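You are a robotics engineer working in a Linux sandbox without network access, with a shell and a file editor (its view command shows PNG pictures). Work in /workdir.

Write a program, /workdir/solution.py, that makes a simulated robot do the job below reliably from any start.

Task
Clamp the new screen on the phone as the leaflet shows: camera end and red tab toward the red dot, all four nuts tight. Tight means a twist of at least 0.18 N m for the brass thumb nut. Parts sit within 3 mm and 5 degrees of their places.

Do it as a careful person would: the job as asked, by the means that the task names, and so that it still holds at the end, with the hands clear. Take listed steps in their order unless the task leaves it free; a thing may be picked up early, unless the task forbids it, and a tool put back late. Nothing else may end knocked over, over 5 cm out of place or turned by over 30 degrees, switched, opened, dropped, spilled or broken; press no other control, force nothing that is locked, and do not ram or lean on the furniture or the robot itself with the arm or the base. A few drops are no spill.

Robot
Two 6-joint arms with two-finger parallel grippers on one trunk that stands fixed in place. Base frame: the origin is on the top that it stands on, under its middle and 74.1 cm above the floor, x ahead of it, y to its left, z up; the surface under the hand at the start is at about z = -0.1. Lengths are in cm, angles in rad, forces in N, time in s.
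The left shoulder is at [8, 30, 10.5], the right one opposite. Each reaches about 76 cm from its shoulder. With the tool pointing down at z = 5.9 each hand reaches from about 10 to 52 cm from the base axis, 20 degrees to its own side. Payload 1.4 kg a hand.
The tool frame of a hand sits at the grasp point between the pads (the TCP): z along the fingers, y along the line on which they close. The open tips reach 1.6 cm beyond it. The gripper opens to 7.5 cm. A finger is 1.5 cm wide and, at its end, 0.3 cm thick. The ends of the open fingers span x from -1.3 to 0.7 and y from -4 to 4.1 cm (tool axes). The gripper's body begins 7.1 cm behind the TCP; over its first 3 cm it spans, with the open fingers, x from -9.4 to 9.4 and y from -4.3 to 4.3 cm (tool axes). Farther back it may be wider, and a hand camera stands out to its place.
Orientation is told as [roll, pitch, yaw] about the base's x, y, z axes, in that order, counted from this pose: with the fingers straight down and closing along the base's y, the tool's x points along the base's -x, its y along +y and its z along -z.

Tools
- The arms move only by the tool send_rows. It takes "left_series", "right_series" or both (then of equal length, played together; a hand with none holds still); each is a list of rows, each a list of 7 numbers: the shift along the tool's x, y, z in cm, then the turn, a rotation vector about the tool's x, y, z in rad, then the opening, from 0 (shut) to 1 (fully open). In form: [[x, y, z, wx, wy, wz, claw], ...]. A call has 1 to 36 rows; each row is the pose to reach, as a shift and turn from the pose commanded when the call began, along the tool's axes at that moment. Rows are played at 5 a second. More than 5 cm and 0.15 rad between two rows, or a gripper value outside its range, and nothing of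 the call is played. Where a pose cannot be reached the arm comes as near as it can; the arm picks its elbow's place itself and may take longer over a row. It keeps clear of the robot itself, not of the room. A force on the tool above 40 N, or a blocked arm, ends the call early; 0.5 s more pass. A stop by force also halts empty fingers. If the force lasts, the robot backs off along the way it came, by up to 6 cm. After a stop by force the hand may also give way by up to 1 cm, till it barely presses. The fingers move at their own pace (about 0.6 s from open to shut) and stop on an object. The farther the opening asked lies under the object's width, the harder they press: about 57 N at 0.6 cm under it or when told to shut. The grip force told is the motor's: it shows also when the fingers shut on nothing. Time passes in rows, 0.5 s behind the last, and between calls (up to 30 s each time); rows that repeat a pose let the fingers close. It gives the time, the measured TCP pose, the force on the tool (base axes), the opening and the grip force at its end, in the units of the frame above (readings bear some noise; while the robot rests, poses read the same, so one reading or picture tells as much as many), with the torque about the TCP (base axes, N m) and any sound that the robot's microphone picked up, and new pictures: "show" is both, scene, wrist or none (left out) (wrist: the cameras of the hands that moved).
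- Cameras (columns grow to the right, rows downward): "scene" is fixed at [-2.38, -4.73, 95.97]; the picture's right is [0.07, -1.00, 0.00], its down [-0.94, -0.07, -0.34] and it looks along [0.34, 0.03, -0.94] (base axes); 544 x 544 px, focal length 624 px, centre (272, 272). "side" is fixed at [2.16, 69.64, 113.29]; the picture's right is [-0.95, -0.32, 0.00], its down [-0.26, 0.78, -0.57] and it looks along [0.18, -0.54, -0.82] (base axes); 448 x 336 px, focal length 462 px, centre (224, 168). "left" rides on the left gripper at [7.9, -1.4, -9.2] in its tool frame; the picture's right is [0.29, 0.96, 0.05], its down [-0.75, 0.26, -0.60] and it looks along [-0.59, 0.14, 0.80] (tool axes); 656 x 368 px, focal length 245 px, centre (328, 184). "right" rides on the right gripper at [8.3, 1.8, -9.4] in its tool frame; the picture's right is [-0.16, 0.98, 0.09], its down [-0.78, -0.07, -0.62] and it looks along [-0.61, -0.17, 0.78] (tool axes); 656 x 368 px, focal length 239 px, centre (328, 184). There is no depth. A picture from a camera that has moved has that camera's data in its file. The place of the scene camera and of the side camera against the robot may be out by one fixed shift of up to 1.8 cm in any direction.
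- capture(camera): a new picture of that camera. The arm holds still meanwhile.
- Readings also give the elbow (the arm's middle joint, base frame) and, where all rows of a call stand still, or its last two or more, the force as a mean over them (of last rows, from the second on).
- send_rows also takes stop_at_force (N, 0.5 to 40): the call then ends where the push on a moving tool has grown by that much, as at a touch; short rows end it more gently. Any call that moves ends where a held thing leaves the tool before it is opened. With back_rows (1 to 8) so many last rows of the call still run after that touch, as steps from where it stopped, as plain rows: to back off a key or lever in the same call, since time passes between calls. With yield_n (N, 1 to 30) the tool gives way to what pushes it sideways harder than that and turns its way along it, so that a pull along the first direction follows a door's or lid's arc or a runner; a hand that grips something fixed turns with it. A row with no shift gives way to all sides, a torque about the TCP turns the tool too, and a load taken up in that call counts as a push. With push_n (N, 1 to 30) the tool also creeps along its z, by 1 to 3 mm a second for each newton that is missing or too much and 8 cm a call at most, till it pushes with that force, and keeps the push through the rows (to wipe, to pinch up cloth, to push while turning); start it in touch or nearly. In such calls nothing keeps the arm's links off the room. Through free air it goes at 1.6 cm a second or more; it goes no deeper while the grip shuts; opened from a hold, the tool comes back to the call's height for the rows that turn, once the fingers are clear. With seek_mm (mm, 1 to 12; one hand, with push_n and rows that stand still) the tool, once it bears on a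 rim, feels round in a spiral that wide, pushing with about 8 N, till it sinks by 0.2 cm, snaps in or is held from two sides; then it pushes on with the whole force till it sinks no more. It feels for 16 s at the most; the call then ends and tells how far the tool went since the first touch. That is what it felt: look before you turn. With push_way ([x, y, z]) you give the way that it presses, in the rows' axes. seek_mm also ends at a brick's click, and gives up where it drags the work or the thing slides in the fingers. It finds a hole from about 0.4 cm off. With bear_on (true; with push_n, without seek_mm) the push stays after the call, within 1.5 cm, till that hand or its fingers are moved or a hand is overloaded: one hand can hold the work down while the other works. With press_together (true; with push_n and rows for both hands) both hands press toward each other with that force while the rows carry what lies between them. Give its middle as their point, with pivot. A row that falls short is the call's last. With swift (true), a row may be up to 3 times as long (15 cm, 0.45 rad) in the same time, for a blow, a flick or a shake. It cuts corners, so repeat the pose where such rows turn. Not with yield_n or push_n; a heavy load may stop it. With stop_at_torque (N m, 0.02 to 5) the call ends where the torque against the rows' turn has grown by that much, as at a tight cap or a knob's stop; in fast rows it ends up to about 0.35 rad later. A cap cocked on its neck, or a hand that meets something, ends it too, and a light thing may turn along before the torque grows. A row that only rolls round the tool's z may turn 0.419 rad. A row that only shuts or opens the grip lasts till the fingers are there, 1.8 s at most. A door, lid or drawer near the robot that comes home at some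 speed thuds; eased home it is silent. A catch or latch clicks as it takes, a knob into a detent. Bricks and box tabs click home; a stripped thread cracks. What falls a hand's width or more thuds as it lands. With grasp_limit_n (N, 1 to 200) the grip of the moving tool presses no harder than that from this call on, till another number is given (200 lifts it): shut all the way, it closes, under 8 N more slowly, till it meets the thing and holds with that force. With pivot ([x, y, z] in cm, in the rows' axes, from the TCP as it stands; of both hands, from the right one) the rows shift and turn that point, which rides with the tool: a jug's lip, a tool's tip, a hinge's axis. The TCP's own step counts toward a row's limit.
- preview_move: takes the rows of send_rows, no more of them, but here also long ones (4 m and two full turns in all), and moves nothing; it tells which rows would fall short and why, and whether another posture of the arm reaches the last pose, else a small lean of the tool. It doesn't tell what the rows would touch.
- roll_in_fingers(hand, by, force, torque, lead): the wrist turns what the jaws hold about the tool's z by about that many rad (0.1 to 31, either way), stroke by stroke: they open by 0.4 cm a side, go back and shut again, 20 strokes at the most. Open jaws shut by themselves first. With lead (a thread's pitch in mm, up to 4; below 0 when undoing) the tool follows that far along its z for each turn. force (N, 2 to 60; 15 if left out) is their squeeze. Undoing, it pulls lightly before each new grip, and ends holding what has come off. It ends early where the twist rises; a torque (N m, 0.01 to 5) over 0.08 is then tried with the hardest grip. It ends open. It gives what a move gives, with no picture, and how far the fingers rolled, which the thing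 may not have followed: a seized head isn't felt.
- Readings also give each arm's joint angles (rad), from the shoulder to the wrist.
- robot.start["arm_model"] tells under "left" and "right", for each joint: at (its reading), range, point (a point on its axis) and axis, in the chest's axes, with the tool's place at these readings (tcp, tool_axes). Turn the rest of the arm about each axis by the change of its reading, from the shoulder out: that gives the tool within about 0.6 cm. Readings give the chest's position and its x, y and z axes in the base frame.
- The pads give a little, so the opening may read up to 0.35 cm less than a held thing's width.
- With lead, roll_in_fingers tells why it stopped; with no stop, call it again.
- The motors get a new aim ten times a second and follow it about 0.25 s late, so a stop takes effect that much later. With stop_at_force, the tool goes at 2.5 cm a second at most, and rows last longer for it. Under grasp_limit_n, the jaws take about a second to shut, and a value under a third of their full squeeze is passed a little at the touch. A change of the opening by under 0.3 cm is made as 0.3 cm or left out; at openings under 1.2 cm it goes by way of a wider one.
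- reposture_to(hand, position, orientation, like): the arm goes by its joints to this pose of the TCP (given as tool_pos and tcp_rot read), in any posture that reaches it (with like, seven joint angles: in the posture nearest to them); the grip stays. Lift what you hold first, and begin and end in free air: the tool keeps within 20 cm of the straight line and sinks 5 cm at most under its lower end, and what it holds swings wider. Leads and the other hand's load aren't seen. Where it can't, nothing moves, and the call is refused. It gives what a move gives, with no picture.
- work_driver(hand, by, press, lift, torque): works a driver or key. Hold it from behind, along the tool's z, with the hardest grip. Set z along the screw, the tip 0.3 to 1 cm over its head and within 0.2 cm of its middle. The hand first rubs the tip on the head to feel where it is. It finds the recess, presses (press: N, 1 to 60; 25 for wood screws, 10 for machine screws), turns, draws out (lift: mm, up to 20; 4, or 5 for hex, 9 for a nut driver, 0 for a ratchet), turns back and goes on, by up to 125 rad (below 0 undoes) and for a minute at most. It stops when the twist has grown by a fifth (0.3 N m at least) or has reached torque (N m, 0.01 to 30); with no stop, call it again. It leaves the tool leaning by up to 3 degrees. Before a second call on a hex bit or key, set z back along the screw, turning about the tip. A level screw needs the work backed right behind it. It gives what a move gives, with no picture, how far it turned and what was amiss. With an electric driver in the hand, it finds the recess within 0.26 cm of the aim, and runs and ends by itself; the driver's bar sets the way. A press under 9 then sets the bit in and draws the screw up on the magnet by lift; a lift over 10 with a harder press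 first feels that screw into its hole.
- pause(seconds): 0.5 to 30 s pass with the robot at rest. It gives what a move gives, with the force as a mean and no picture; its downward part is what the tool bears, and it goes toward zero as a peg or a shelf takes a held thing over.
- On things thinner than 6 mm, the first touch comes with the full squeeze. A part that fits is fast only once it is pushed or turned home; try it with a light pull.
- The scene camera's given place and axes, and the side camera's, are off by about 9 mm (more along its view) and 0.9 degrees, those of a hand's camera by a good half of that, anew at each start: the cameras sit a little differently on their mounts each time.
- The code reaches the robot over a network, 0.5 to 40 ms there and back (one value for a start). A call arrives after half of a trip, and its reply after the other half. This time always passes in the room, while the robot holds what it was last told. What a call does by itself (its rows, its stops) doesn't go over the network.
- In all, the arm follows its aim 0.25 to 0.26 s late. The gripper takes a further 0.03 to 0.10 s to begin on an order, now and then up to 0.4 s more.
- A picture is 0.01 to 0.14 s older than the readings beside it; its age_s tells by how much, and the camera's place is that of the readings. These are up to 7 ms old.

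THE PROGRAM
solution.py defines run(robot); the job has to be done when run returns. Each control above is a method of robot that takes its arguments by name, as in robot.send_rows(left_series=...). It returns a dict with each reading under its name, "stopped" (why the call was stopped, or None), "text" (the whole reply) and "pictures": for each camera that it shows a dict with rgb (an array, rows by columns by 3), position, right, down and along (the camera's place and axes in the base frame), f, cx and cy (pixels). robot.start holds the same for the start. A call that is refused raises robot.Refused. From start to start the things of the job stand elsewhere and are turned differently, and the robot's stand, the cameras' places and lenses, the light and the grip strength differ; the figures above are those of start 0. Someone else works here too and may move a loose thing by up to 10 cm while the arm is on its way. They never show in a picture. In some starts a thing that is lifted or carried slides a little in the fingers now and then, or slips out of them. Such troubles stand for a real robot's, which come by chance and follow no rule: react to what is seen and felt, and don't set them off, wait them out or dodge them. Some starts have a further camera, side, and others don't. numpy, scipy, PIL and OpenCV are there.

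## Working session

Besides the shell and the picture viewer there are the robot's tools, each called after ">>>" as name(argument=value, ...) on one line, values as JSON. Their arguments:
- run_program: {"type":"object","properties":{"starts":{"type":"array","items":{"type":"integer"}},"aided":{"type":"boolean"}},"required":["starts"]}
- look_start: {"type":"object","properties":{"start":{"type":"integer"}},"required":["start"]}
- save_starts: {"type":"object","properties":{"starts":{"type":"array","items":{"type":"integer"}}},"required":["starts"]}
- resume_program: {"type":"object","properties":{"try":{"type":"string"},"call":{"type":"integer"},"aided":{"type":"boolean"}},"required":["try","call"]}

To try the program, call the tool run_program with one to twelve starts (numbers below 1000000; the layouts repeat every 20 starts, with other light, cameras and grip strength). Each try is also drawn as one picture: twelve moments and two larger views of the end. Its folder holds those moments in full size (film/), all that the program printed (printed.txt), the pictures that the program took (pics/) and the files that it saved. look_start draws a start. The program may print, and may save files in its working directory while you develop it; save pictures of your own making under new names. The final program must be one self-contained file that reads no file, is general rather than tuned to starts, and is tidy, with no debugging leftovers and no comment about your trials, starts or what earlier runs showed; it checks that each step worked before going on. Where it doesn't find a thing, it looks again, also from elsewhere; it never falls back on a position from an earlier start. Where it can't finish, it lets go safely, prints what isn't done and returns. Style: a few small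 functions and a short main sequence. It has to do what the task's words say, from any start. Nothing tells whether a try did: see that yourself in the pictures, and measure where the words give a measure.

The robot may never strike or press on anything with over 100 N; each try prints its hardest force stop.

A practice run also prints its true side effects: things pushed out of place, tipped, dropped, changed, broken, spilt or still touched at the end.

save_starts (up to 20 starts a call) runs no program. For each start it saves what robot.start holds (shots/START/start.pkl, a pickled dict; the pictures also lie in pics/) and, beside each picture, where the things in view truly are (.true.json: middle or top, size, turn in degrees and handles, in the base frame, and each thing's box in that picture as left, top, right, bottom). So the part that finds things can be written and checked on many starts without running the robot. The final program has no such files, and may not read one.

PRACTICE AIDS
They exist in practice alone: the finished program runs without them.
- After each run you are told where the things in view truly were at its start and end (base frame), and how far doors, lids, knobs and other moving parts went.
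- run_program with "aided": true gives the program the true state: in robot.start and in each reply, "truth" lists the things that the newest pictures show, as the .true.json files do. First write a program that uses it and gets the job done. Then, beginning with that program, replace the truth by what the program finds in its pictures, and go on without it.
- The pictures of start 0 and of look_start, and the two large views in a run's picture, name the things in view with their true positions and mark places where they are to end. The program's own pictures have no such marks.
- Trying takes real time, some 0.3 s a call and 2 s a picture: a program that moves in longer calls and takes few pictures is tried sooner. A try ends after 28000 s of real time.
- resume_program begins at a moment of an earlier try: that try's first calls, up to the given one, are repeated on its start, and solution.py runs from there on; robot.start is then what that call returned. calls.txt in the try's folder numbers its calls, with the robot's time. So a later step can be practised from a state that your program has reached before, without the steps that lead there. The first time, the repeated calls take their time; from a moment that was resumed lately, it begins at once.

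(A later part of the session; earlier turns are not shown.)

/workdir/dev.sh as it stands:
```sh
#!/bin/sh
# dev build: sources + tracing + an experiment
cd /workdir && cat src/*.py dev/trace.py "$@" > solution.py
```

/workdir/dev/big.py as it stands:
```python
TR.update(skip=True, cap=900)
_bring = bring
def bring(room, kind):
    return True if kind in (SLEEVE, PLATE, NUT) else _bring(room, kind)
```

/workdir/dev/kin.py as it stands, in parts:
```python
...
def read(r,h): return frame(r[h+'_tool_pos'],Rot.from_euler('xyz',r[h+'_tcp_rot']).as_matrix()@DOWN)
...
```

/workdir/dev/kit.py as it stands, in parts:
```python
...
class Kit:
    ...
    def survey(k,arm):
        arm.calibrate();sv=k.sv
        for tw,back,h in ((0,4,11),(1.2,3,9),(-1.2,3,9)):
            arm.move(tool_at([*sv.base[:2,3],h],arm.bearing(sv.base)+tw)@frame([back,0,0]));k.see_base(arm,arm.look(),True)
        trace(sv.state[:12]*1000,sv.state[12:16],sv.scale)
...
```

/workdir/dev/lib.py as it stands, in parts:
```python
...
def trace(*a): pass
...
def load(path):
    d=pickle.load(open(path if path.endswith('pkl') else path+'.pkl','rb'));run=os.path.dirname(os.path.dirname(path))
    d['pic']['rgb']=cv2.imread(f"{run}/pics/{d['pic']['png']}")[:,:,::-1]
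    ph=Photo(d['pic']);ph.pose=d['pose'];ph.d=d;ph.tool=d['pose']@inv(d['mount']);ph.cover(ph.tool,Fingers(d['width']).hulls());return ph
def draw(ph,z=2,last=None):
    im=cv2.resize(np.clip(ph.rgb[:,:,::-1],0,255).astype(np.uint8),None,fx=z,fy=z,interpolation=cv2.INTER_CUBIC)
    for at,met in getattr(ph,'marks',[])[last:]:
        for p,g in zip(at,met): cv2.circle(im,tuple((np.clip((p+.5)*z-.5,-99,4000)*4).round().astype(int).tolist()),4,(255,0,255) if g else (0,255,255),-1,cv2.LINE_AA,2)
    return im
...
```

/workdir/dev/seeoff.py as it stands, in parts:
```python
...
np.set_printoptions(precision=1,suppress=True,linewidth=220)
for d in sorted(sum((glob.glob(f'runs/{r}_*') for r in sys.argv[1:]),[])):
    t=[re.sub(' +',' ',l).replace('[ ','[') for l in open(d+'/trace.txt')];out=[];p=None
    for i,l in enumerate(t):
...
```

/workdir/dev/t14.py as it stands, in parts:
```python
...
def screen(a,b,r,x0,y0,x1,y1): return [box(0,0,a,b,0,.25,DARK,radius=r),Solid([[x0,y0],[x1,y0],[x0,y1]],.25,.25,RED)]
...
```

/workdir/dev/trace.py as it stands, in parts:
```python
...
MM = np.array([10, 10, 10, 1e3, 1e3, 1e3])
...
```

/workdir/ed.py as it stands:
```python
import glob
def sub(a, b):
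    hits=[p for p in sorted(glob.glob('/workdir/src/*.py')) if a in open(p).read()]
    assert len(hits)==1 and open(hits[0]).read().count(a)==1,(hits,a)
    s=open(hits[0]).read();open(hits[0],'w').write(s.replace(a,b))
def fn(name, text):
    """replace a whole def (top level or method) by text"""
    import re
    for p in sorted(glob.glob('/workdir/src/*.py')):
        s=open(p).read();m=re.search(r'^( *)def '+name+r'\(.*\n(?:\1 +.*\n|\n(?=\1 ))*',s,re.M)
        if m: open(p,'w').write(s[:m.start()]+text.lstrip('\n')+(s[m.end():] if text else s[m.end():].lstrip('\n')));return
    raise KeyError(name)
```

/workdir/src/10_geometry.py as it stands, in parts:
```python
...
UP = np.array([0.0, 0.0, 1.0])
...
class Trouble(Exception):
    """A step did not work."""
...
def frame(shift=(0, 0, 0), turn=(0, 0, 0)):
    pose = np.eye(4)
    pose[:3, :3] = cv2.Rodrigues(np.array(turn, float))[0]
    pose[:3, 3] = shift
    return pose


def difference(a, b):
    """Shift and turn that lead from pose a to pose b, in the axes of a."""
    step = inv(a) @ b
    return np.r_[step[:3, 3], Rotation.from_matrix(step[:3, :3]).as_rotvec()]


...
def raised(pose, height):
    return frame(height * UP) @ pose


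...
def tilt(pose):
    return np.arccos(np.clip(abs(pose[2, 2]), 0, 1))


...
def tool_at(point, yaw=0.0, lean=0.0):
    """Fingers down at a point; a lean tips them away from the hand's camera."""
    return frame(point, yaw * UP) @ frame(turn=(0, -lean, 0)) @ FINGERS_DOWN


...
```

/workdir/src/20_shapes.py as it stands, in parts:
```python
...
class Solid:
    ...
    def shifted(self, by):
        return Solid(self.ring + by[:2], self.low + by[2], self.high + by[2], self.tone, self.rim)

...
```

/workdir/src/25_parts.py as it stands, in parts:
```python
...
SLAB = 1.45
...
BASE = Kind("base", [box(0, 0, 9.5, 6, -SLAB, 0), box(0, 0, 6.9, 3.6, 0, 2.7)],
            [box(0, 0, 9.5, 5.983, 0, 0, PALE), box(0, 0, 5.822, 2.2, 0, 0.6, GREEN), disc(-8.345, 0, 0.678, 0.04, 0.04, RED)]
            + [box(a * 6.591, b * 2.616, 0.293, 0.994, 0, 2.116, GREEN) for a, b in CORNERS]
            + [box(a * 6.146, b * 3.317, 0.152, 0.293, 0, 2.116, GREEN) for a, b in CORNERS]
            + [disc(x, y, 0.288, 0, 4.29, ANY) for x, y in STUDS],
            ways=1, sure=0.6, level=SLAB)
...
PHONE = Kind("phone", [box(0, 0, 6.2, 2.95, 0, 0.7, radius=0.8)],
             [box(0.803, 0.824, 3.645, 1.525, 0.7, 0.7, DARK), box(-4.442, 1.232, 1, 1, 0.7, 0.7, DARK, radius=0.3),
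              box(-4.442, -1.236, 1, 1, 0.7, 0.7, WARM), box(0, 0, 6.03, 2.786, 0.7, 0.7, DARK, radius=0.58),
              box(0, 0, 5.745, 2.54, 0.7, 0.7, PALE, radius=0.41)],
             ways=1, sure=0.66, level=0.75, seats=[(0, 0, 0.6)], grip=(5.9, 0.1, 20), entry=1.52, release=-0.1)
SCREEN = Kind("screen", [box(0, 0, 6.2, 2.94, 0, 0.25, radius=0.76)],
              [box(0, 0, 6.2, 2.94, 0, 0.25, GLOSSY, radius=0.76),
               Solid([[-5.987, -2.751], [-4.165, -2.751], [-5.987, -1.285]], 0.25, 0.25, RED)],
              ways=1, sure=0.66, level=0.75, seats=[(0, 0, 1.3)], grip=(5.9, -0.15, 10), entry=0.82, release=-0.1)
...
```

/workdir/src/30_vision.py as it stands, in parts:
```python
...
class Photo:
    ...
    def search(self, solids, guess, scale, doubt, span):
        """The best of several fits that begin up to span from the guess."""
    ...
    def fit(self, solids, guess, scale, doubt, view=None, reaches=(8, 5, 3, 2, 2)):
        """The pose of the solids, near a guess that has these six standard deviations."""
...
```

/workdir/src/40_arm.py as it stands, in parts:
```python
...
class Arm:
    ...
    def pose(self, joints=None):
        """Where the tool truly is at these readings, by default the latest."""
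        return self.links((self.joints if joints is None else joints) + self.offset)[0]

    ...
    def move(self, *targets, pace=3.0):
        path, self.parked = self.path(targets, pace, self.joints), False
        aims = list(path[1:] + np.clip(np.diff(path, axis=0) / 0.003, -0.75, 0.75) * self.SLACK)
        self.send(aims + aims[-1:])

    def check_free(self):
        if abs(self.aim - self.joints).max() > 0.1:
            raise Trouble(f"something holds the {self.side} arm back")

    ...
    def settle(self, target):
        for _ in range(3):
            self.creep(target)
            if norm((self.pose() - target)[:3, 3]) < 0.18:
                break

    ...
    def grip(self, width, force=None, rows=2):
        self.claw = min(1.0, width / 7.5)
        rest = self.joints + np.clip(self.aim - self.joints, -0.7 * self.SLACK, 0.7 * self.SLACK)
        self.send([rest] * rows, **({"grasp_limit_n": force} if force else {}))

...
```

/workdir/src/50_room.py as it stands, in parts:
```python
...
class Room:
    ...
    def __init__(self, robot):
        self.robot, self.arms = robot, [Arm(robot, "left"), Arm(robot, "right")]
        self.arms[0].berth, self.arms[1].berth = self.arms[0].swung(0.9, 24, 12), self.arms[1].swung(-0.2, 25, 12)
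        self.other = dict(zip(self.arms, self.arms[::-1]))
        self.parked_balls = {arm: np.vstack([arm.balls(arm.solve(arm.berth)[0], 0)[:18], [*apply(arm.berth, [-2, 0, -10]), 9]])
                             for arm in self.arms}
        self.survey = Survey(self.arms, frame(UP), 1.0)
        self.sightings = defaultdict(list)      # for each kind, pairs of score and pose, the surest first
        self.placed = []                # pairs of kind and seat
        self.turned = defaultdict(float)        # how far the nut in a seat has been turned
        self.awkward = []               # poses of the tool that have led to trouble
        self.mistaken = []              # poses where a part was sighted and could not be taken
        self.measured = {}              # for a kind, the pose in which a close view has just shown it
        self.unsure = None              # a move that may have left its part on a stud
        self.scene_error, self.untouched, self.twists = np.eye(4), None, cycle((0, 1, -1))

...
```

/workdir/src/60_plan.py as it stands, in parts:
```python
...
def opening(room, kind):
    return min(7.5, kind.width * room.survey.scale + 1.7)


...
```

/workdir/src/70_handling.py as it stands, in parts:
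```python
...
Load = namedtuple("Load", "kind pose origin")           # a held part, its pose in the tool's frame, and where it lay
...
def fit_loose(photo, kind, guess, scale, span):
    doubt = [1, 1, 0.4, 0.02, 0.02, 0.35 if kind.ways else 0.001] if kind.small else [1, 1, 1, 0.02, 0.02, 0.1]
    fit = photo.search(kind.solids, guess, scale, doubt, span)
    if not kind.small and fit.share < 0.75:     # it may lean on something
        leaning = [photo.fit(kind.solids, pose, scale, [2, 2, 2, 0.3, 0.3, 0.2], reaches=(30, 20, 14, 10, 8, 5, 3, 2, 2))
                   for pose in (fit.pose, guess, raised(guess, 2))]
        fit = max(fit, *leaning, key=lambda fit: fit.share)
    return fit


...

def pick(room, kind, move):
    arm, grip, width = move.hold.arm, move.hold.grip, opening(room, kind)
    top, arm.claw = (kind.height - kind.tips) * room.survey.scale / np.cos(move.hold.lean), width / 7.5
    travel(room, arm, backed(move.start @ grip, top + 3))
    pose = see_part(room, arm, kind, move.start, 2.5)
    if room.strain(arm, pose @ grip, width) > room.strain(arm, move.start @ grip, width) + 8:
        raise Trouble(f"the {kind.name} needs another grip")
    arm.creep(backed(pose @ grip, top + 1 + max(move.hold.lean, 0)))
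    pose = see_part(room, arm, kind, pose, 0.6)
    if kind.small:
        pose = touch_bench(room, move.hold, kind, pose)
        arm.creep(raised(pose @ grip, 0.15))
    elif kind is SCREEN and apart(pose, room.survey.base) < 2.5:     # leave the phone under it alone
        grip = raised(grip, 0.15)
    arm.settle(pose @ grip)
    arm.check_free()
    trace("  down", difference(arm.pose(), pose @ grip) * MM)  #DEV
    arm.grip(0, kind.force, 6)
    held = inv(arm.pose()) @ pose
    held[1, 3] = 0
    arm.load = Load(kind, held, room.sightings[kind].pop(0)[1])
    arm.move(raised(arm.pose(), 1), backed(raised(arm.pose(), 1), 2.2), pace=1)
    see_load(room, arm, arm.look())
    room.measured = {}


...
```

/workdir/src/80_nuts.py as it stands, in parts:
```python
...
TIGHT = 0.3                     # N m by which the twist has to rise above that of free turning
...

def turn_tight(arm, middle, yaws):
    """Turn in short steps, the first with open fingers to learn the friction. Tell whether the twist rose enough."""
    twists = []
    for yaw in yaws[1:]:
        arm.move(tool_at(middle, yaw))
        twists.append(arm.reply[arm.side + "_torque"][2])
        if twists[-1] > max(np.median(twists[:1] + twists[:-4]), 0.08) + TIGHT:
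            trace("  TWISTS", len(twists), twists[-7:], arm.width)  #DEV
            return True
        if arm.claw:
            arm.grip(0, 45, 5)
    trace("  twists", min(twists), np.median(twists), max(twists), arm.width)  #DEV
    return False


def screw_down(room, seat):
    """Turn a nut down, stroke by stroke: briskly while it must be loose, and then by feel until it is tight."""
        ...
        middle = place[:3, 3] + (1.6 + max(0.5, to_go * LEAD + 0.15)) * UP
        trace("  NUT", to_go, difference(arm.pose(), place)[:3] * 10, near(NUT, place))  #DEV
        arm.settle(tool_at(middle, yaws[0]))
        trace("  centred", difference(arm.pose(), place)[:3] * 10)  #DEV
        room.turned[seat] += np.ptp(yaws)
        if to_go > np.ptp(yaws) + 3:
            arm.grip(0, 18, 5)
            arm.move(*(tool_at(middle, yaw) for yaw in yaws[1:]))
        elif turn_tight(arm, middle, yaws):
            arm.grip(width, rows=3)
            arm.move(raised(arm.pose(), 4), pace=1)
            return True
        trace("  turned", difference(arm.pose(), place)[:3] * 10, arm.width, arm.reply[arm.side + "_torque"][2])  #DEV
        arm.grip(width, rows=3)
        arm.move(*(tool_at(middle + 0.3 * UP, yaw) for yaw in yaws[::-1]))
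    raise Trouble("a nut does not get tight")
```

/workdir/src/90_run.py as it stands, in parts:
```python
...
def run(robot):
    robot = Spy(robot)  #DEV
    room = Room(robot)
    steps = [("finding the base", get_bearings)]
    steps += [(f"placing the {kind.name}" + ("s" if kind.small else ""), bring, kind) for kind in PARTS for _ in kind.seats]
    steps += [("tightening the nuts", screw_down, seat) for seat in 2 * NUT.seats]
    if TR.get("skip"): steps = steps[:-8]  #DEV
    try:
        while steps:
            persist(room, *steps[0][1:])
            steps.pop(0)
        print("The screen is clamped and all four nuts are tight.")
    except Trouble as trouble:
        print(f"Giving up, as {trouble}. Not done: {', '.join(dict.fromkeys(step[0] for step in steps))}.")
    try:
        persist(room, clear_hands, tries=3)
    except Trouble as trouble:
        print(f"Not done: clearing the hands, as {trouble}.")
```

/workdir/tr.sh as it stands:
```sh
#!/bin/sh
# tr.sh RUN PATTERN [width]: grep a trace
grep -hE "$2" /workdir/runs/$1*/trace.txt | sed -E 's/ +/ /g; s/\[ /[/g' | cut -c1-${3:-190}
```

```bash
cd /workdir && ./tr.sh 041_start111 'PLAN scr|see scr|TROUBLE|held| down |laid' 150 | sed -n '/PLAN scr/,$p' | head -52; echo; ./tr.sh 041_start110 'PLAN scr|see scr|TROUBLE|held| down |laid' 150 | sed -n '/PLAN scr/,$p' | head -24
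```

```text
[50 85s] PLAN screen 7.637 left 0 ([31.8, 19.5], 28, 0.2) ([22.0, 9.0], 26, -0.3) None
[52 90s] see screen 0.969 117 [0.97] [-1.39 3.18 3.66 -18.5 -15.63 80.23] [([32.5, 18.7, 0.8], 173.0, 0)]
[54 92s] see screen 0.969 114 [0.97] [-0.67 0.34 0.11 -4.21 0.77 2.79] [([32.5, 18.7, 0.8], 173.0, 0)]
[55 93s] down [-0.08 -0.36 0.5 -0.54 0.87 0.98]
[58 96s] held 0.795 92 [-0.28 0.14 -0.33 -4.15 2.04 3.14] 5.853 [([32.3, 18.8, 3.4], 174.0, 1)]
[59 99s] mv l [31.44 18.16 10.36] lag [0 0 0 0 0 0] F [-0.2, -0.9, 0.5] w 3.92 0.1 [('stopped', 'stopped in row 5 (left hand): the held thing left the
[59 99s] TROUBLE the left arm was stopped (stopped in row 5 (left hand): the held thing left the tool; the commanded pose is now the measured one) 
[67 108s] PLAN screen 8.875 left 0 ([32.9, 18.7], 29, 0.4) ([28.0, 3.0], 35, 0.4) None
[69 114s] see screen 0.968 115 [0.97] [3.24 1.48 3.86 -19.49 -13.9 -31.14] [([33.2, 18.1, 0.8], 177.0, 0)]
[71 116s] see screen 0.969 115 [0.97] [-0.66 0.22 -0.36 -3.94 -0.4 3.14] [([33.2, 18.1, 0.8], 177.0, 0)]
[72 118s] down [-0.13 -0.32 -1.2 2.84 2.19 -4.53]
[75 122s] held 0.941 99 [0.04 0.17 -0.16 -5.1 2.71 -1.31] 5.872 [([32.9, 18.2, 3.4], 177.0, 1)]
[83 132s] laid 0.038
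[86 135s] PLAN screen 4.435 right 0 ([28.1, 2.9], 40, 1.6) ([22.6, -10.1], 26, -1.1) (0, 0, 1.3)
[89 148s] see screen 0.803 109 [0.8] [0.52 -3.14 3.54 -2.46 1.62 -1.85] [([28.7, 2.6, -0.7], 149.0, 0)]
[91 150s] see screen 0.825 112 [0.83] [1.29 -0.49 -0.21 -2.39 -1.92 1.68] [([28.7, 2.6, -0.7], 149.0, 0)]
[93 152s] down [-1.03 -0.87 1.16 -4.08 -3.94 1.97]
[96 156s] held 0.782 95 [0.02 0.02 -0.06 -1.32 2.66 0.79] 5.853 [([28.6, 2.2, 1.5], 149.0, 1)]
[97 162s] mv r [22.48 -10.01 6.31] lag [0 0 0 0 0 0] F [-0.8, -0.1, 1.7] w 4.82 0.0 [('stopped', 'stopped in row 29 (right hand): the held thing left 
[97 162s] TROUBLE the right arm was stopped (stopped in row 29 (right hand): the held thing left the tool; the commanded pose is now the measured one)
[104 172s] PLAN screen 6.098 right 0.4 ([22.3, -10.7], 25, -1.1) ([22.6, -10.1], 26, -1.1) (0, 0, 1.3)
[106 176s] see screen 0.695 116 [0.69] [-4.36 3.27 10.25 -30.77 75.26 7.4 ] [([22.6, -10.9, 2.6], -11.0, 4)]
[108 178s] see screen 0.76 118 [0.76] [1.8 0.51 0.45 16.26 2.27 -6.5 ] [([22.6, -10.9, 2.6], -11.0, 4)]
[109 179s] down [0.57 -0.13 0.49 -0.64 -5.36 -2.39]
[112 183s] held 0.752 94 [6.32 -3.78 -21.41 1.77 40.3 -22.39] 2.628 [([22.4, -11.7, 2.6], -11.0, 4)]
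[112 183s] TROUBLE the screen is not held well 
[121 198s] laid 0.314
[125 204s] PLAN screen 7.155 right 0 ([22.1, -10.3], 25, 2.1) ([22.6, -10.1], 26, 2.1) (0, 0, 1.3)
[127 212s] see screen 0.896 112 [0.9] [0.51 -8.96 -1.58 6.1 -14.74 12.35] [([22.4, -11.7, 2.6], -11.0, 4)]
[129 214s] see screen 0.844 107 [0.84] [4.32 1.48 5.03 -2.28 -23.29 5.45] [([22.4, -11.7, 2.6], -11.0, 4)]
[130 215s] down [0.41 1.15 -0.07 0.71 -0.91 3.29]
[133 218s] held 0.921 67 [14.28 2.3 -18.71 -0.22 16.73 -4.42] 2.561 [([22.4, -11.7, 2.6], -11.0, 4)]
[133 218s] TROUBLE the screen is not held well 
[142 236s] laid 0.297
[146 243s] PLAN screen 10.49 right 0 ([22.5, -11.1], 25, -1.0) ([22.6, -10.1], 26, -1.1) (0, 0, 1.3)
[148 247s] see screen 0.905 103 [0.91] [-5.29 -2.93 -5.57 7.3 22.79 1.16] [([22.4, -11.7, 2.6], -11.0, 4)]
[150 249s] see screen 0.627 96 [0.63] [-0.52 2.99 7.33 1.63 16.39 -6.35] [([22.4, -11.7, 2.6], -11.0, 4)]
[151 251s] down [0.87 -0.82 -0.74 3.88 5.76 -3.36]
[154 254s] held 0.741 78 [1.84 3.11 -15.31 165.59 22.14 -13.25] 2.561 [([22.4, -11.7, 2.6], -11.0, 4)]
[154 254s] TROUBLE the screen is not held well 
[162 268s] laid 0.375
[166 275s] PLAN screen 12.096 right 0.4 ([21.9, -11.0], 25, -1.0) ([22.6, -10.1], 26, -1.1) (0, 0, 1.3)
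[168 279s] see screen 0.757 107 [0.76] [-4.21 -0.07 0.46 -11.63 46.59 -22.59] [([22.4, -11.7, 2.6], -11.0, 4)]
[170 281s] see screen 0.736 111 [0.74] [0.76 1.58 -0.64 -11.82 -1.9 -9.27] [([22.4, -11.7, 2.6], -11.0, 4)]
[171 283s] down [-0.22 0.06 -0.57 9.57 -3.21 -8.01]
[174 286s] held 0.755 90 [10.61 4.99 -26.63 6.04 -1.84 5.57] 2.457 [([22.4, -11.7, 2.6], -11.0, 4)]
[174 286s] TROUBLE the screen is not held well 
[182 300s] laid 0.68
[186 307s] PLAN screen 12.946 right 0 ([21.6, -10.8], 25, 2.1) ([22.6, -10.1], 26, 2.1) (0, 0, 1.3)
[188 314s] see screen 0.762 92 [0.76] [14.68 -1.8 2.34 9.17 -27.07 32.09] [([22.4, -11.7, 2.6], -11.0, 4)]
[190 316s] see screen 0.864 116 [0.86] [-2.98 0.17 -2.05 4.27 -43.2 0.54] [([22.4, -11.7, 2.6], -11.0, 4)]
[191 318s] down [-1.11 -1.04 0.86 1.96 2.41 -0.05]

[53 85s] PLAN screen 8.476 left 0 ([29.6, 21.7], 25, 0.2) ([16.0, 12.0], 21, 1.4) None
[55 90s] see screen 0.632 109 [0.63] [7.48 -3.12 12.89 191.41 -7.26 -0.83] [([29.9, 21.7, 1.6], 171.0, 0)]
[57 92s] see screen 0.547 109 [0.55] [-0.32 -2.01 -2.95 51.22 10.04 -1.17] [([29.9, 21.7, 1.6], 171.0, 0)]
[59 94s] down [-1.35 0.34 -0.73 -7.66 -3.84 -3.2 ]
[62 98s] held 0.838 107 [-1.7 8.48 -34.13 -252.81 6.27 -6.92] 2.275 [([29.7, 20.7, 1.6], 171.0, 0)]
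[62 98s] TROUBLE the screen is not held well 
[69 106s] laid 0.183
[74 113s] PLAN screen 11.216 left -0.2 ([29.0, 22.2], 24, 0.1) ([13.0, 12.0], 19, 1.0) None
[76 119s] see screen 0.378 79 [0.38] [0.51 9.45 3.23 0.73 7.84 2.79] [([29.7, 20.7, 1.6], 171.0, 0)]
[76 119s] TROUBLE the screen is not where it was 
[79 123s] PLAN screen 11.481 left 0 ([29.4, 20.9], 25, 0.2) ([16.0, 12.0], 21, 1.4) None
[81 129s] see screen 0.729 117 [0.73] [6.28 -0.72 12.98 198.41 -5.59 0.85] [([29.7, 20.7, 1.6], 171.0, 0)]
[81 129s] TROUBLE the screen needs another grip 
[84 133s] PLAN screen 10.919 left 0.2 ([28.7, 21.1], 24, 0.2) ([16.0, 12.0], 21, 1.4) None
[86 139s] see screen 0.584 106 [0.58] [-1.37 -1.32 -5.17 -12.79 17.2 2.27] [([29.7, 20.7, 1.6], 171.0, 0)]
[88 141s] see screen 0.669 108 [0.67] [0.48 0.2 -0.03 -77.71 1.84 -2.43] [([29.7, 20.7, 1.6], 171.0, 0)]
[89 143s] down [-0.7 0.45 -0.63 3.86 -6.24 1.2 ]
[92 147s] held 0.822 112 [-7.32 11.28 -30.35 -111.59 -14.32 10. ] 2.399 [([29.6, 19.6, 1.6], 172.0, 0)]
[92 147s] TROUBLE the screen is not held well 
[99 155s] laid 0.328
[104 161s] PLAN screen 14.827 left 0 ([28.8, 21.0], 25, 0.2) ([16.0, 12.0], 21, 1.6) None
[106 167s] see screen 0.544 96 [0.54] [2.75 6.26 0.28 25.16 41.15 26.9 ] [([29.8, 20.0, 1.6], 172.0, 0)]
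[108 169s] see screen 0.698 122 [0.7] [-4.82 1.73 -1.5 -70.69 -49.44 -15.25] [([29.8, 20.0, 1.6], 172.0, 0)]
[110 172s] down [0.02 -0.22 -1.28 3.05 -1.1 6.13]
```

```bash
cd /workdir && cat > /tmp/t.py <<'E'
exec(open('/workdir/dev/lib.py').read())
ims=[]
for p in ('041_start110/dbg/0055_l','041_start110/dbg/0057_l','041_start110/dbg/0088_l','041_start111/dbg/0129_r'):
    ims.append(draw(load('runs/'+p),1))
cv2.imwrite('v/m.png',np.vstack([np.hstack(ims[:2]),np.hstack(ims[2:])]))
E
python3 /tmp/t.py
```

```text
(no output)
```

View /workdir/v/m.png

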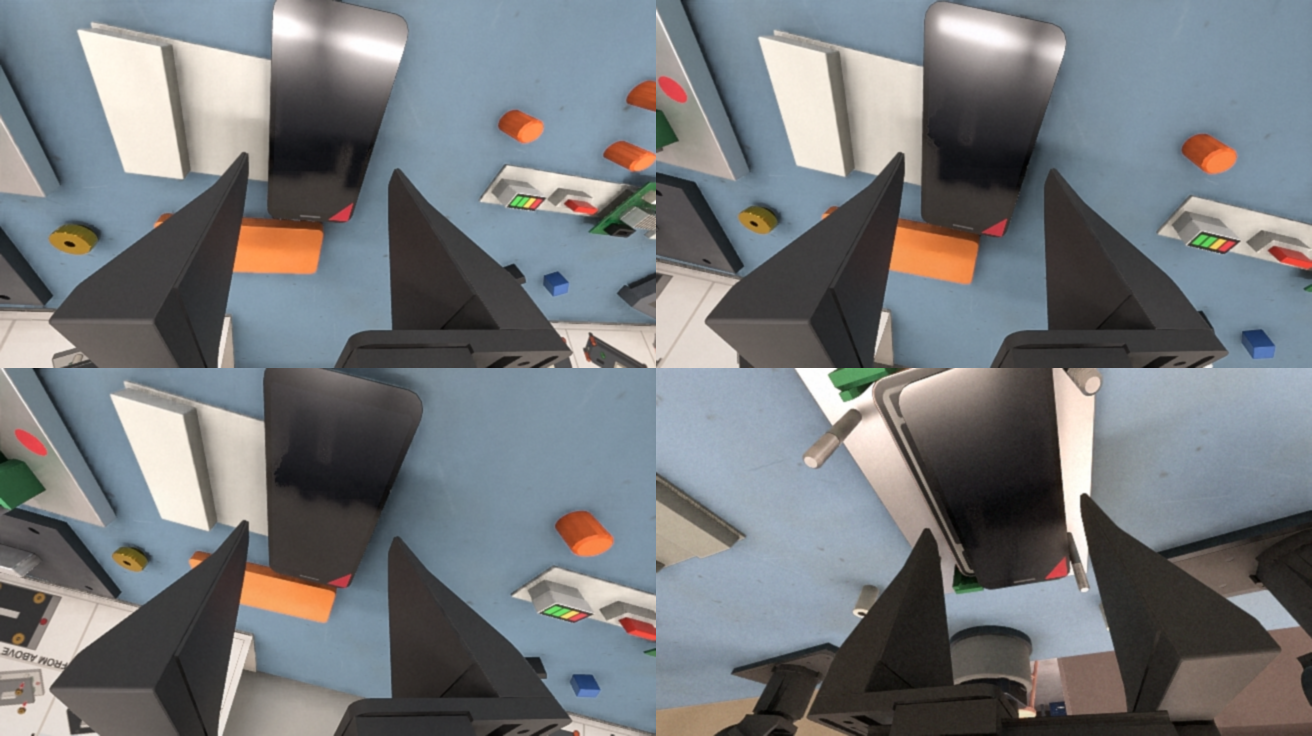

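```bash
cd /workdir && cat > /tmp/t.py <<'E'
exec(open('/workdir/dev/lib.py').read())
ims=[]
for p,xy in (('0055_l',(29.6,21.7)),('0057_l',(29.6,21.7)),('0088_l',(29.4,20.7))):
    ph=load('runs/041_start110/dbg/'+p);st=ph.d['state'];sc=st[16];b=st[14]-SLAB*sc
    for z in (0,0.75,1.5):
        g=frame([*xy,b+z],np.radians(171)*UP)
        f=ph.search(SCREEN.solids,g,sc,[1,1,1,.02,.02,.1],2.5)
        f2=ph.fit(SCREEN.solids,f.pose,sc,[1,1,1,.02,.02,.1],reaches=(20,14,10,8,5,3,2,2))
        print(p,z,round(f.share,2),f.count,f.pose[:3,3]-b*UP,round(tilt(f.pose),3),'|',round(f2.share,2),f2.count,f2.pose[:3,3]-b*UP,round(tilt(f2.pose),3))
    ims.append(draw(ph,2,-1)[0:500,460:900])
cv2.imwrite('v/m.png',np.hstack(ims))
E
python3 /tmp/t.py; ./tr.sh 041_start110 'calibrated|\] survey \[|scale' 250
```

```text
0055_l 0 0.31 60 [30.542 21.86  -0.038] 0.006 | 0.2 80 [30.623 21.763  1.522] 0.011
0055_l 0.75 0.28 60 [29.868 21.886  1.462] 0.003 | 0.43 98 [29.918 21.891  1.526] 0.014
0055_l 1.5 0.37 95 [29.818 21.908  1.551] 0.007 | 0.43 98 [29.926 21.89   1.527] 0.016
0057_l 0 0.55 96 [30.138 21.871  1.424] 0.03 | 0.5 93 [30.139 21.871  1.423] 0.034
0057_l 0.75 0.54 97 [30.129 21.874  1.433] 0.029 | 0.54 96 [30.141 21.871  1.425] 0.033
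0057_l 1.5 0.56 98 [30.135 21.873  1.431] 0.029 | 0.52 94 [30.137 21.872  1.424] 0.034
0088_l 0 0.38 94 [29.386 20.867  1.468] 0.002 | 0.89 124 [28.755 20.975  1.478] 0.007
0088_l 0.75 0.93 127 [28.8   20.964  1.469] 0.009 | 0.89 124 [28.753 20.973  1.48 ] 0.01
0088_l 1.5 0.38 94 [29.386 20.867  1.468] 0.002 | 0.89 124 [28.755 20.974  1.478] 0.008
[5 6s] scale 1.063 [25.25 -3.5 1. ]
[6 6s] calibrated 0.809 [4.8 2.22 -3.38 -8.07 -3.31 5.57]
[13 20s] calibrated 0.968 [11.77 5.2 -2.01 -3.33 1.62 3.32]
[20 38s] survey [6.29 -0.17 16.2 22.43 44.85 39.48 -28.47 7.82 14.17 31.98 -36.15 -27.3 ] [24.39 -4.57 1.3 -1.82] 1.051 [-0.51 -0.82 -0.81] [([25.0, -4.6, 3.0], -104.0, 0)]
```

View /workdir/v/m.png

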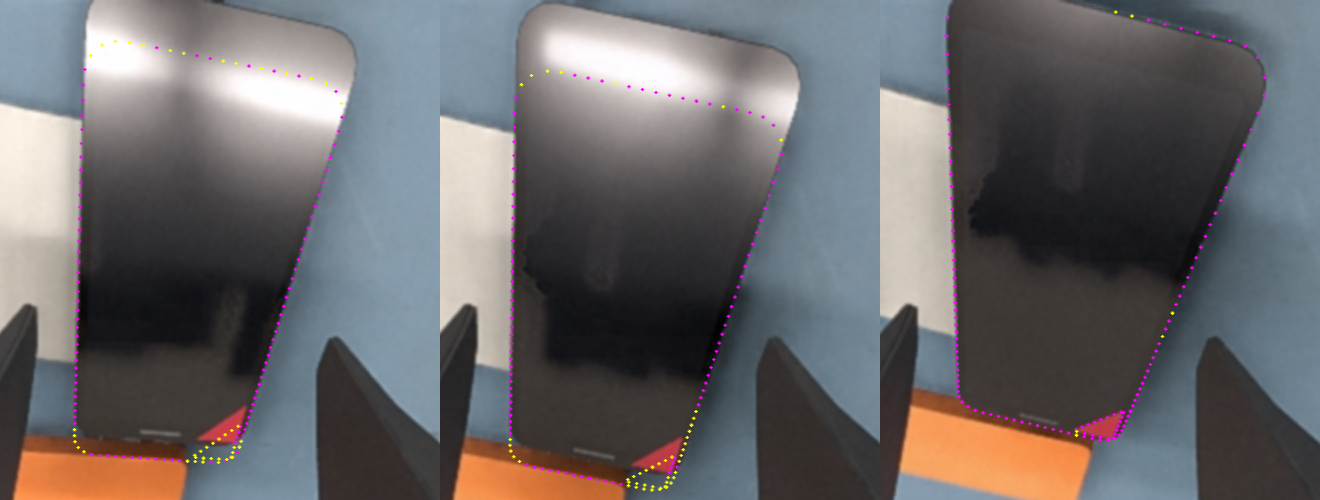

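```bash
cd /workdir && cat > dev/scr.py <<'E'
exec(open('/workdir/dev/lib.py').read())
import time
S=lambda f:f.share
def new(photo,kind,guess,scale,span):
    doubt=[1,1,1,.02,.02,.1]
    fit=photo.search(kind.solids,guess,scale,doubt,span)
    if fit.share<0.85:
        fit=max(fit,*(photo.fit(kind.solids,fit.pose@frame([x,0,z]),scale,[1,1,1,.04,.04,.1]) for x in (-1.4,-.7,0,.7,1.4) for z in (-.6,0,.6)),key=S)
    if fit.share<0.75:
        fit=max(fit,*[photo.fit(kind.solids,pose,scale,[2,2,2,.3,.3,.2],reaches=(30,20,14,10,8,5,3,2,2)) for pose in (fit.pose,guess,raised(guess,2))],key=S)
    return fit
rows=[]
for d in sorted(sum((glob.glob(f'runs/{r}_*') for r in sys.argv[1:]),[])):
    t=[re.sub(' +',' ',l).replace('[ ','[') for l in open(d+'/trace.txt')];g=None
    for l in t:
        m=re.search(r'\] survey \[.*\[\(\[\S+ \S+ (\S+)\]',l)
        if m: bz=float(m[1])
        m=re.search(r'PLAN screen \S+ (\w+) \S+ \(\[(\S+), (\S+)\]',l)
        if m: xy=[float(m[2]),float(m[3])];side=m[1][0];g=None
        m=re.search(r'^\[(\d+).* see screen .*\[\((.*)\)\]',l)
        if m:
            c,yaw,tl=eval(m[2]);ph=load(f'{d}/dbg/{int(m[1]):04d}_{side}');st=ph.d['state'];sc=st[16];b=st[14]-SLAB*sc
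            z=c[2]-.125*sc-(bz-2.875*sc)+b;span=0.6 if g else 2.5
            g=g or [frame([*xy,b+(0.75 if z-b<2 else 2.7)],np.radians(yaw)*UP)]*2
            fs=[F(ph,SCREEN,q,sc,span) for F,q in zip((fit_loose,new),g)];g=[f.pose for f in fs]
            r=[v for f in fs for v in (f.share,f.pose[2,3]-z,np.degrees(tilt(f.pose))-tl)]
            if span<1:
                rows.append(r)
                if max(abs(r[1]),abs(r[4]))>.35 or max(abs(r[2]),abs(r[5]))>3 or min(r[0],r[3])<.7: print(d[5:],m[1],'tilt',tl,'h',round(z-b,1),np.round(r,2))
rows=np.array(rows);print(len(rows),np.median(rows,0),rows.std(0))
E
python3 dev/scr.py 035 039 041
```

```text
035_start61 332 tilt 0 h 0.0 [0.96 0.51 0.47 0.96 0.51 0.47]
035_start66 135 tilt 0 h 0.0 [0.92 0.61 0.79 0.92 0.61 0.79]
035_start69 174 tilt 4 h 3.3 [ 0.68  0.06 -0.29  0.83  0.02 -0.86]
035_start69 250 tilt 11 h 1.3 [0.96 0.53 0.66 0.96 0.53 0.66]
035_start69 267 tilt 0 h 0.0 [0.98 0.5  0.77 0.98 0.5  0.77]
035_start70 56 tilt 0 h 1.5 [0.67 0.01 7.59 0.88 0.05 0.76]
035_start78 231 tilt 0 h -0.0 [0.92 0.41 0.24 0.92 0.41 0.24]
035_start79 191 tilt 5 h 3.3 [ 0.56  0.32  1.64  0.92  0.06 -0.23]
039_start70 57 tilt 0 h 1.5 [ 0.62 -0.02  7.33  0.94  0.02  0.67]
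039_start70 77 tilt 0 h 1.5 [ 0.44 -0.17 12.19  0.94 -0.03  0.47]
039_start81 326 tilt 0 h 0.0 [0.96 0.61 0.4  0.96 0.61 0.4 ]
039_start90 62 tilt 0 h 1.5 [0.51 0.08 0.67 0.97 0.09 0.24]
039_start91 74 tilt 14 h 0.7 [0.82 0.63 0.2  0.82 0.63 0.16]
039_start91 96 tilt 3 h 0.1 [ 0.97  0.54 -0.32  0.97  0.54 -0.32]
039_start92 94 tilt 0 h -0.1 [0.98 0.58 0.41 0.98 0.58 0.41]
041_start110 57 tilt 0 h 1.5 [ 0.55  0.22 13.93  0.85  0.02  0.74]
041_start110 108 tilt 0 h 1.5 [0.7  0.02 3.56 0.7  0.02 3.56]
041_start111 54 tilt 0 h 1.5 [ 0.97 -0.37  1.56  0.97 -0.37  1.56]
041_start111 71 tilt 0 h 1.5 [ 0.97 -0.4   1.57  0.97 -0.4   1.57]
041_start111 91 tilt 0 h -0.0 [0.83 0.37 0.27 0.83 0.37 0.34]
041_start111 129 tilt 4 h 3.3 [ 0.78  0.93  0.15  0.89  0.64 -1.94]
041_start111 150 tilt 4 h 3.3 [ 0.69  0.29 -3.08  0.7   0.95  1.64]
041_start111 170 tilt 4 h 3.3 [0.74 0.84 3.24 0.8  0.89 2.49]
041_start111 190 tilt 4 h 3.3 [ 0.75  0.61 -3.1   0.83  0.69 -2.14]
041_start111 213 tilt 4 h 3.3 [0.73 0.76 3.84 0.72 0.74 3.71]
73 [0.948 0.024 0.767 0.955 0.021 0.707] [0.128 0.299 2.487 0.067 0.306 0.916]
```

```bash
cd /workdir && cat > /tmp/t.py <<'E'
import sys;sys.argv=sys.argv[:1]
exec(open('/workdir/dev/scr.py').read().split('rows=[]')[0])
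ims=[]
for p in ('0129_r','0150_r','0190_r'):
    ph=load('runs/041_start111/dbg/'+p);st=ph.d['state'];sc=st[16];b=st[14]-SLAB*sc
    B=frame(st[12:15],st[15]*UP)
    g=frame([22.1,-11,b+3.3],np.radians(-11)*UP)
    fb=ph.fit(BASE.solids+[PHONE.bulk[0].shifted((0,0,.6))],B,sc,[.5]*3+[.02]*3,reaches=(10,8,5,3,2,2))
    f=new(ph,SCREEN,g,sc,1.5);f=ph.fit(SCREEN.solids,f.pose,sc,[1,1,1,.3,.3,.3],reaches=(3,2,2))
    print(p,sc,'base',round(fb.share,2),difference(B,fb.pose),'screen',round(f.share,2),difference(B,f.pose))
    ims.append(draw(ph,2,-1)[0:500,400:900])
cv2.imwrite('v/m.png',np.hstack(ims))
E
python3 /tmp/t.py; ./tr.sh 041_start111 'calibrated|\] survey \[|scale' 250;  ./tr.sh 041_start111 '^\[1(29|3[0-2]) ' 150
```

```text
0129_r 1.054221957840962 base 0.66 [-0.112  0.176  0.004 -0.001  0.001  0.004] screen 0.89 [ 0.016 -0.995  2.411 -0.013  0.033  0.035]
0150_r 1.054221957840962 base 0.73 [-0.087 -0.078 -0.083 -0.    -0.001  0.002] screen 0.7 [-0.482 -1.22   2.008 -0.03   0.019  0.051]
0190_r 1.054221957840962 base 0.72 [-0.098  0.084  0.024 -0.     0.002  0.001] screen 0.88 [ 0.311 -1.046  2.5   -0.015  0.051  0.03 ]
[5 6s] scale 1.071 [23. -11.25 1. ]
[6 6s] calibrated 0.887 [1.6 5.26 -2.56 -3.77 4.59 -1.1 ]
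[13 20s] calibrated 0.936 [3.1 0.76 -6.35 -7.97 -4.74 3.65]
[20 38s] survey [25.03 9.91 -3.55 20.2 87.57 18.26 -10.93 3.76 -6.85 25.66 -35.95 -43.04] [22.74 -10.15 0.88 -0.17] 1.056 [-0.39 1.08 -1.55] [([23.0, -10.5, 2.2], -12.0, 0)]
[129 214s] see screen 0.844 107 [0.84] [4.32 1.48 5.03 -2.28 -23.29 5.45] [([22.4, -11.7, 2.6], -11.0, 4)]
[130 215s] mv r [22.51 -10.99 5.02] lag [8 11 15 -14 13 -10] F [1.2, 0.4, 3.2] w 7.51 0.1 
[130 215s] down [0.41 1.15 -0.07 0.71 -0.91 3.29]
[131 217s] mv r [22.55 -10.96 4.97] lag [6 9 9 -7 9 -9] F [0.1, -0.2, 2.5] w 5.09 0.0 
[132 218s] mv r [22.52 -11.26 7.98] lag [-1 -14 -18 8 -1 -4] F [-1.0, 0.7, -2.1] w 2.7 0.0 
```

View /workdir/v/m.png

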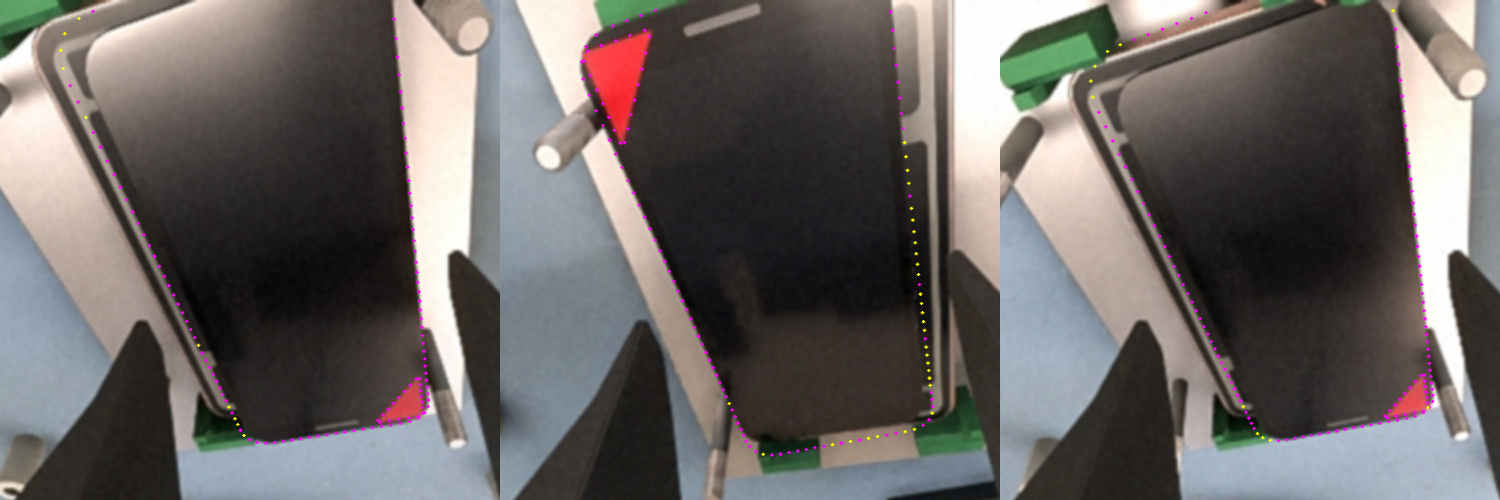

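```bash
cd /workdir && cat > /tmp/e.py <<'E'
from ed import *
sub('''    if not kind.small and fit.share < 0.75:     # it may lean on something
''','''    if not kind.small and fit.share < 0.85:     # glare or a neighbour's edge may have misled the search
        others = [photo.fit(kind.solids, fit.pose @ frame([x, 0, z]), scale, [1, 1, 1, 0.04, 0.04, 0.1])
                  for x in (-1.4, -0.7, 0, 0.7, 1.4) for z in (-0.6, 0, 0.6)]
        fit = max(fit, *others, key=lambda fit: fit.share)
    if not kind.small and fit.share < 0.75:     # it may lean on something
''')
sub('''def pick(room, kind, move):''','''def grasp(room, arm, kind, pose, grip):
    """Shut the fingers on a part, feeling lower if they pass over the thin screen. Tell its pose in the tool's frame."""
    for lower in (0, 0.33, 0.66, 1) if kind is SCREEN else (0,):
        if lower:
            arm.grip(opening(room, kind), rows=4)
        arm.settle(raised(pose @ grip, -lower))
        arm.check_free()
        trace("  down", lower, difference(arm.pose(), pose @ grip) * MM)  #DEV
        arm.grip(0, kind.force, 6)
        if arm.width > kind.width * room.survey.scale - 0.5:
            held = inv(arm.pose()) @ raised(pose, -lower)
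            held[1, 3] = 0
            return held
    raise Trouble(f"the fingers miss the {kind.name}")


def pick(room, kind, move):''')
sub('''    arm.settle(pose @ grip)
    arm.check_free()
    trace("  down", difference(arm.pose(), pose @ grip) * MM)  #DEV
    arm.grip(0, kind.force, 6)
    held = inv(arm.pose()) @ pose
    held[1, 3] = 0
    arm.load = Load(kind, held, room.sightings[kind].pop(0)[1])
''','''    origin = room.sightings[kind].pop(0)[1]
    arm.load = Load(kind, grasp(room, arm, kind, pose, grip), origin)
''')
fn("turn_tight",'''
def turn_tight(arm, middle, yaws):
    """Turn in short steps, the first with open fingers to learn the friction. Tell the twist, if the nut got tight."""
    twists = []
    for yaw in yaws[1:]:
        arm.move(tool_at(middle, yaw))
        twists.append(arm.reply[arm.side + "_torque"][2])
        twist = twists[-1] - max(np.median(twists[:1] + twists[:-4]), 0.08)
        if twist > TIGHT:
            trace("  TWISTS", len(twists), twists[-7:], arm.width)  #DEV
            return twist
        if arm.claw:
            arm.grip(0, 45, 5)
    trace("  twists", min(twists), np.median(twists), max(twists), arm.width)  #DEV
    return None
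''')
sub('''        elif turn_tight(arm, middle, yaws):
''','''        elif twist := turn_tight(arm, middle, yaws):
            room.tightness[seat] = twist
''')
sub('''        self.awkward = [] ''','''        self.tightness = {}             # and the twist that it has withstood
        self.awkward = [] ''')
sub('''        print("The screen is clamped and all four nuts are tight.")''','''        print("The screen is clamped; the nuts are tight at", *(f"{twist:.2f}" for twist in room.tightness.values()), "N m.")''')
E
PYTHONPATH=. python3 /tmp/e.py && cat dev/drops.py
```

```text
TR.update(skip=True, cap=1700)
LEFT = {PHONE: 1, SCREEN: 1, PAD: 1, SLEEVE: 2, PLATE: 1, NUT: 2}
import sys
_send = Arm.send
def send(self, aims, **o):
    if 'rng' not in TR:
        TR['rng'] = np.random.default_rng(int(self.robot.start['pictures']['scene']['rgb'].sum()))
        for k in (PHONE, SCREEN, PAD, PLATE): LEFT[k] = int(TR['rng'].random() < BIG)
    if self.load and LEFT.get(self.load.kind) and sys._getframe(2).f_code.co_name == 'travel' and sys._getframe(3).f_code.co_name == 'put_in':
        LEFT[self.load.kind] -= 1
        aims = aims[:TR['rng'].integers(2, len(aims) - 1)]
        _send(self, aims)
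        self.claw = min(1, (self.width + 1.2) / 7.5)
        _send(self, aims[-1:] * 2)
        self.load, self.adrift = None, True
        raise Trouble('DROP left the tool')
    _send(self, aims, **o)
Arm.send = send
BIG = 0
```

```bash
cd /workdir && cat > /tmp/e.py <<'E'
from ed import *
sub('''    origin = room.sightings[kind].pop(0)[1]
    arm.load = Load(kind, grasp(room, arm, kind, pose, grip), origin)
''','''    held = grasp(room, arm, kind, pose, grip)
    arm.load = Load(kind, held, room.sightings[kind].pop(0)[1])
''')
E
PYTHONPATH=. python3 /tmp/e.py && sed -e 's/^BIG = 0/BIG = 1/' -e "s/LEFT\[k\] = int(TR\['rng'\].random() < BIG)/LEFT[k] = {SCREEN: 2, PHONE: 1}.get(k, 0)/" dev/drops.py > dev/drops_big.py && ./dev.sh dev/drops_big.py dev/big.py
```

```text
(no output)
```

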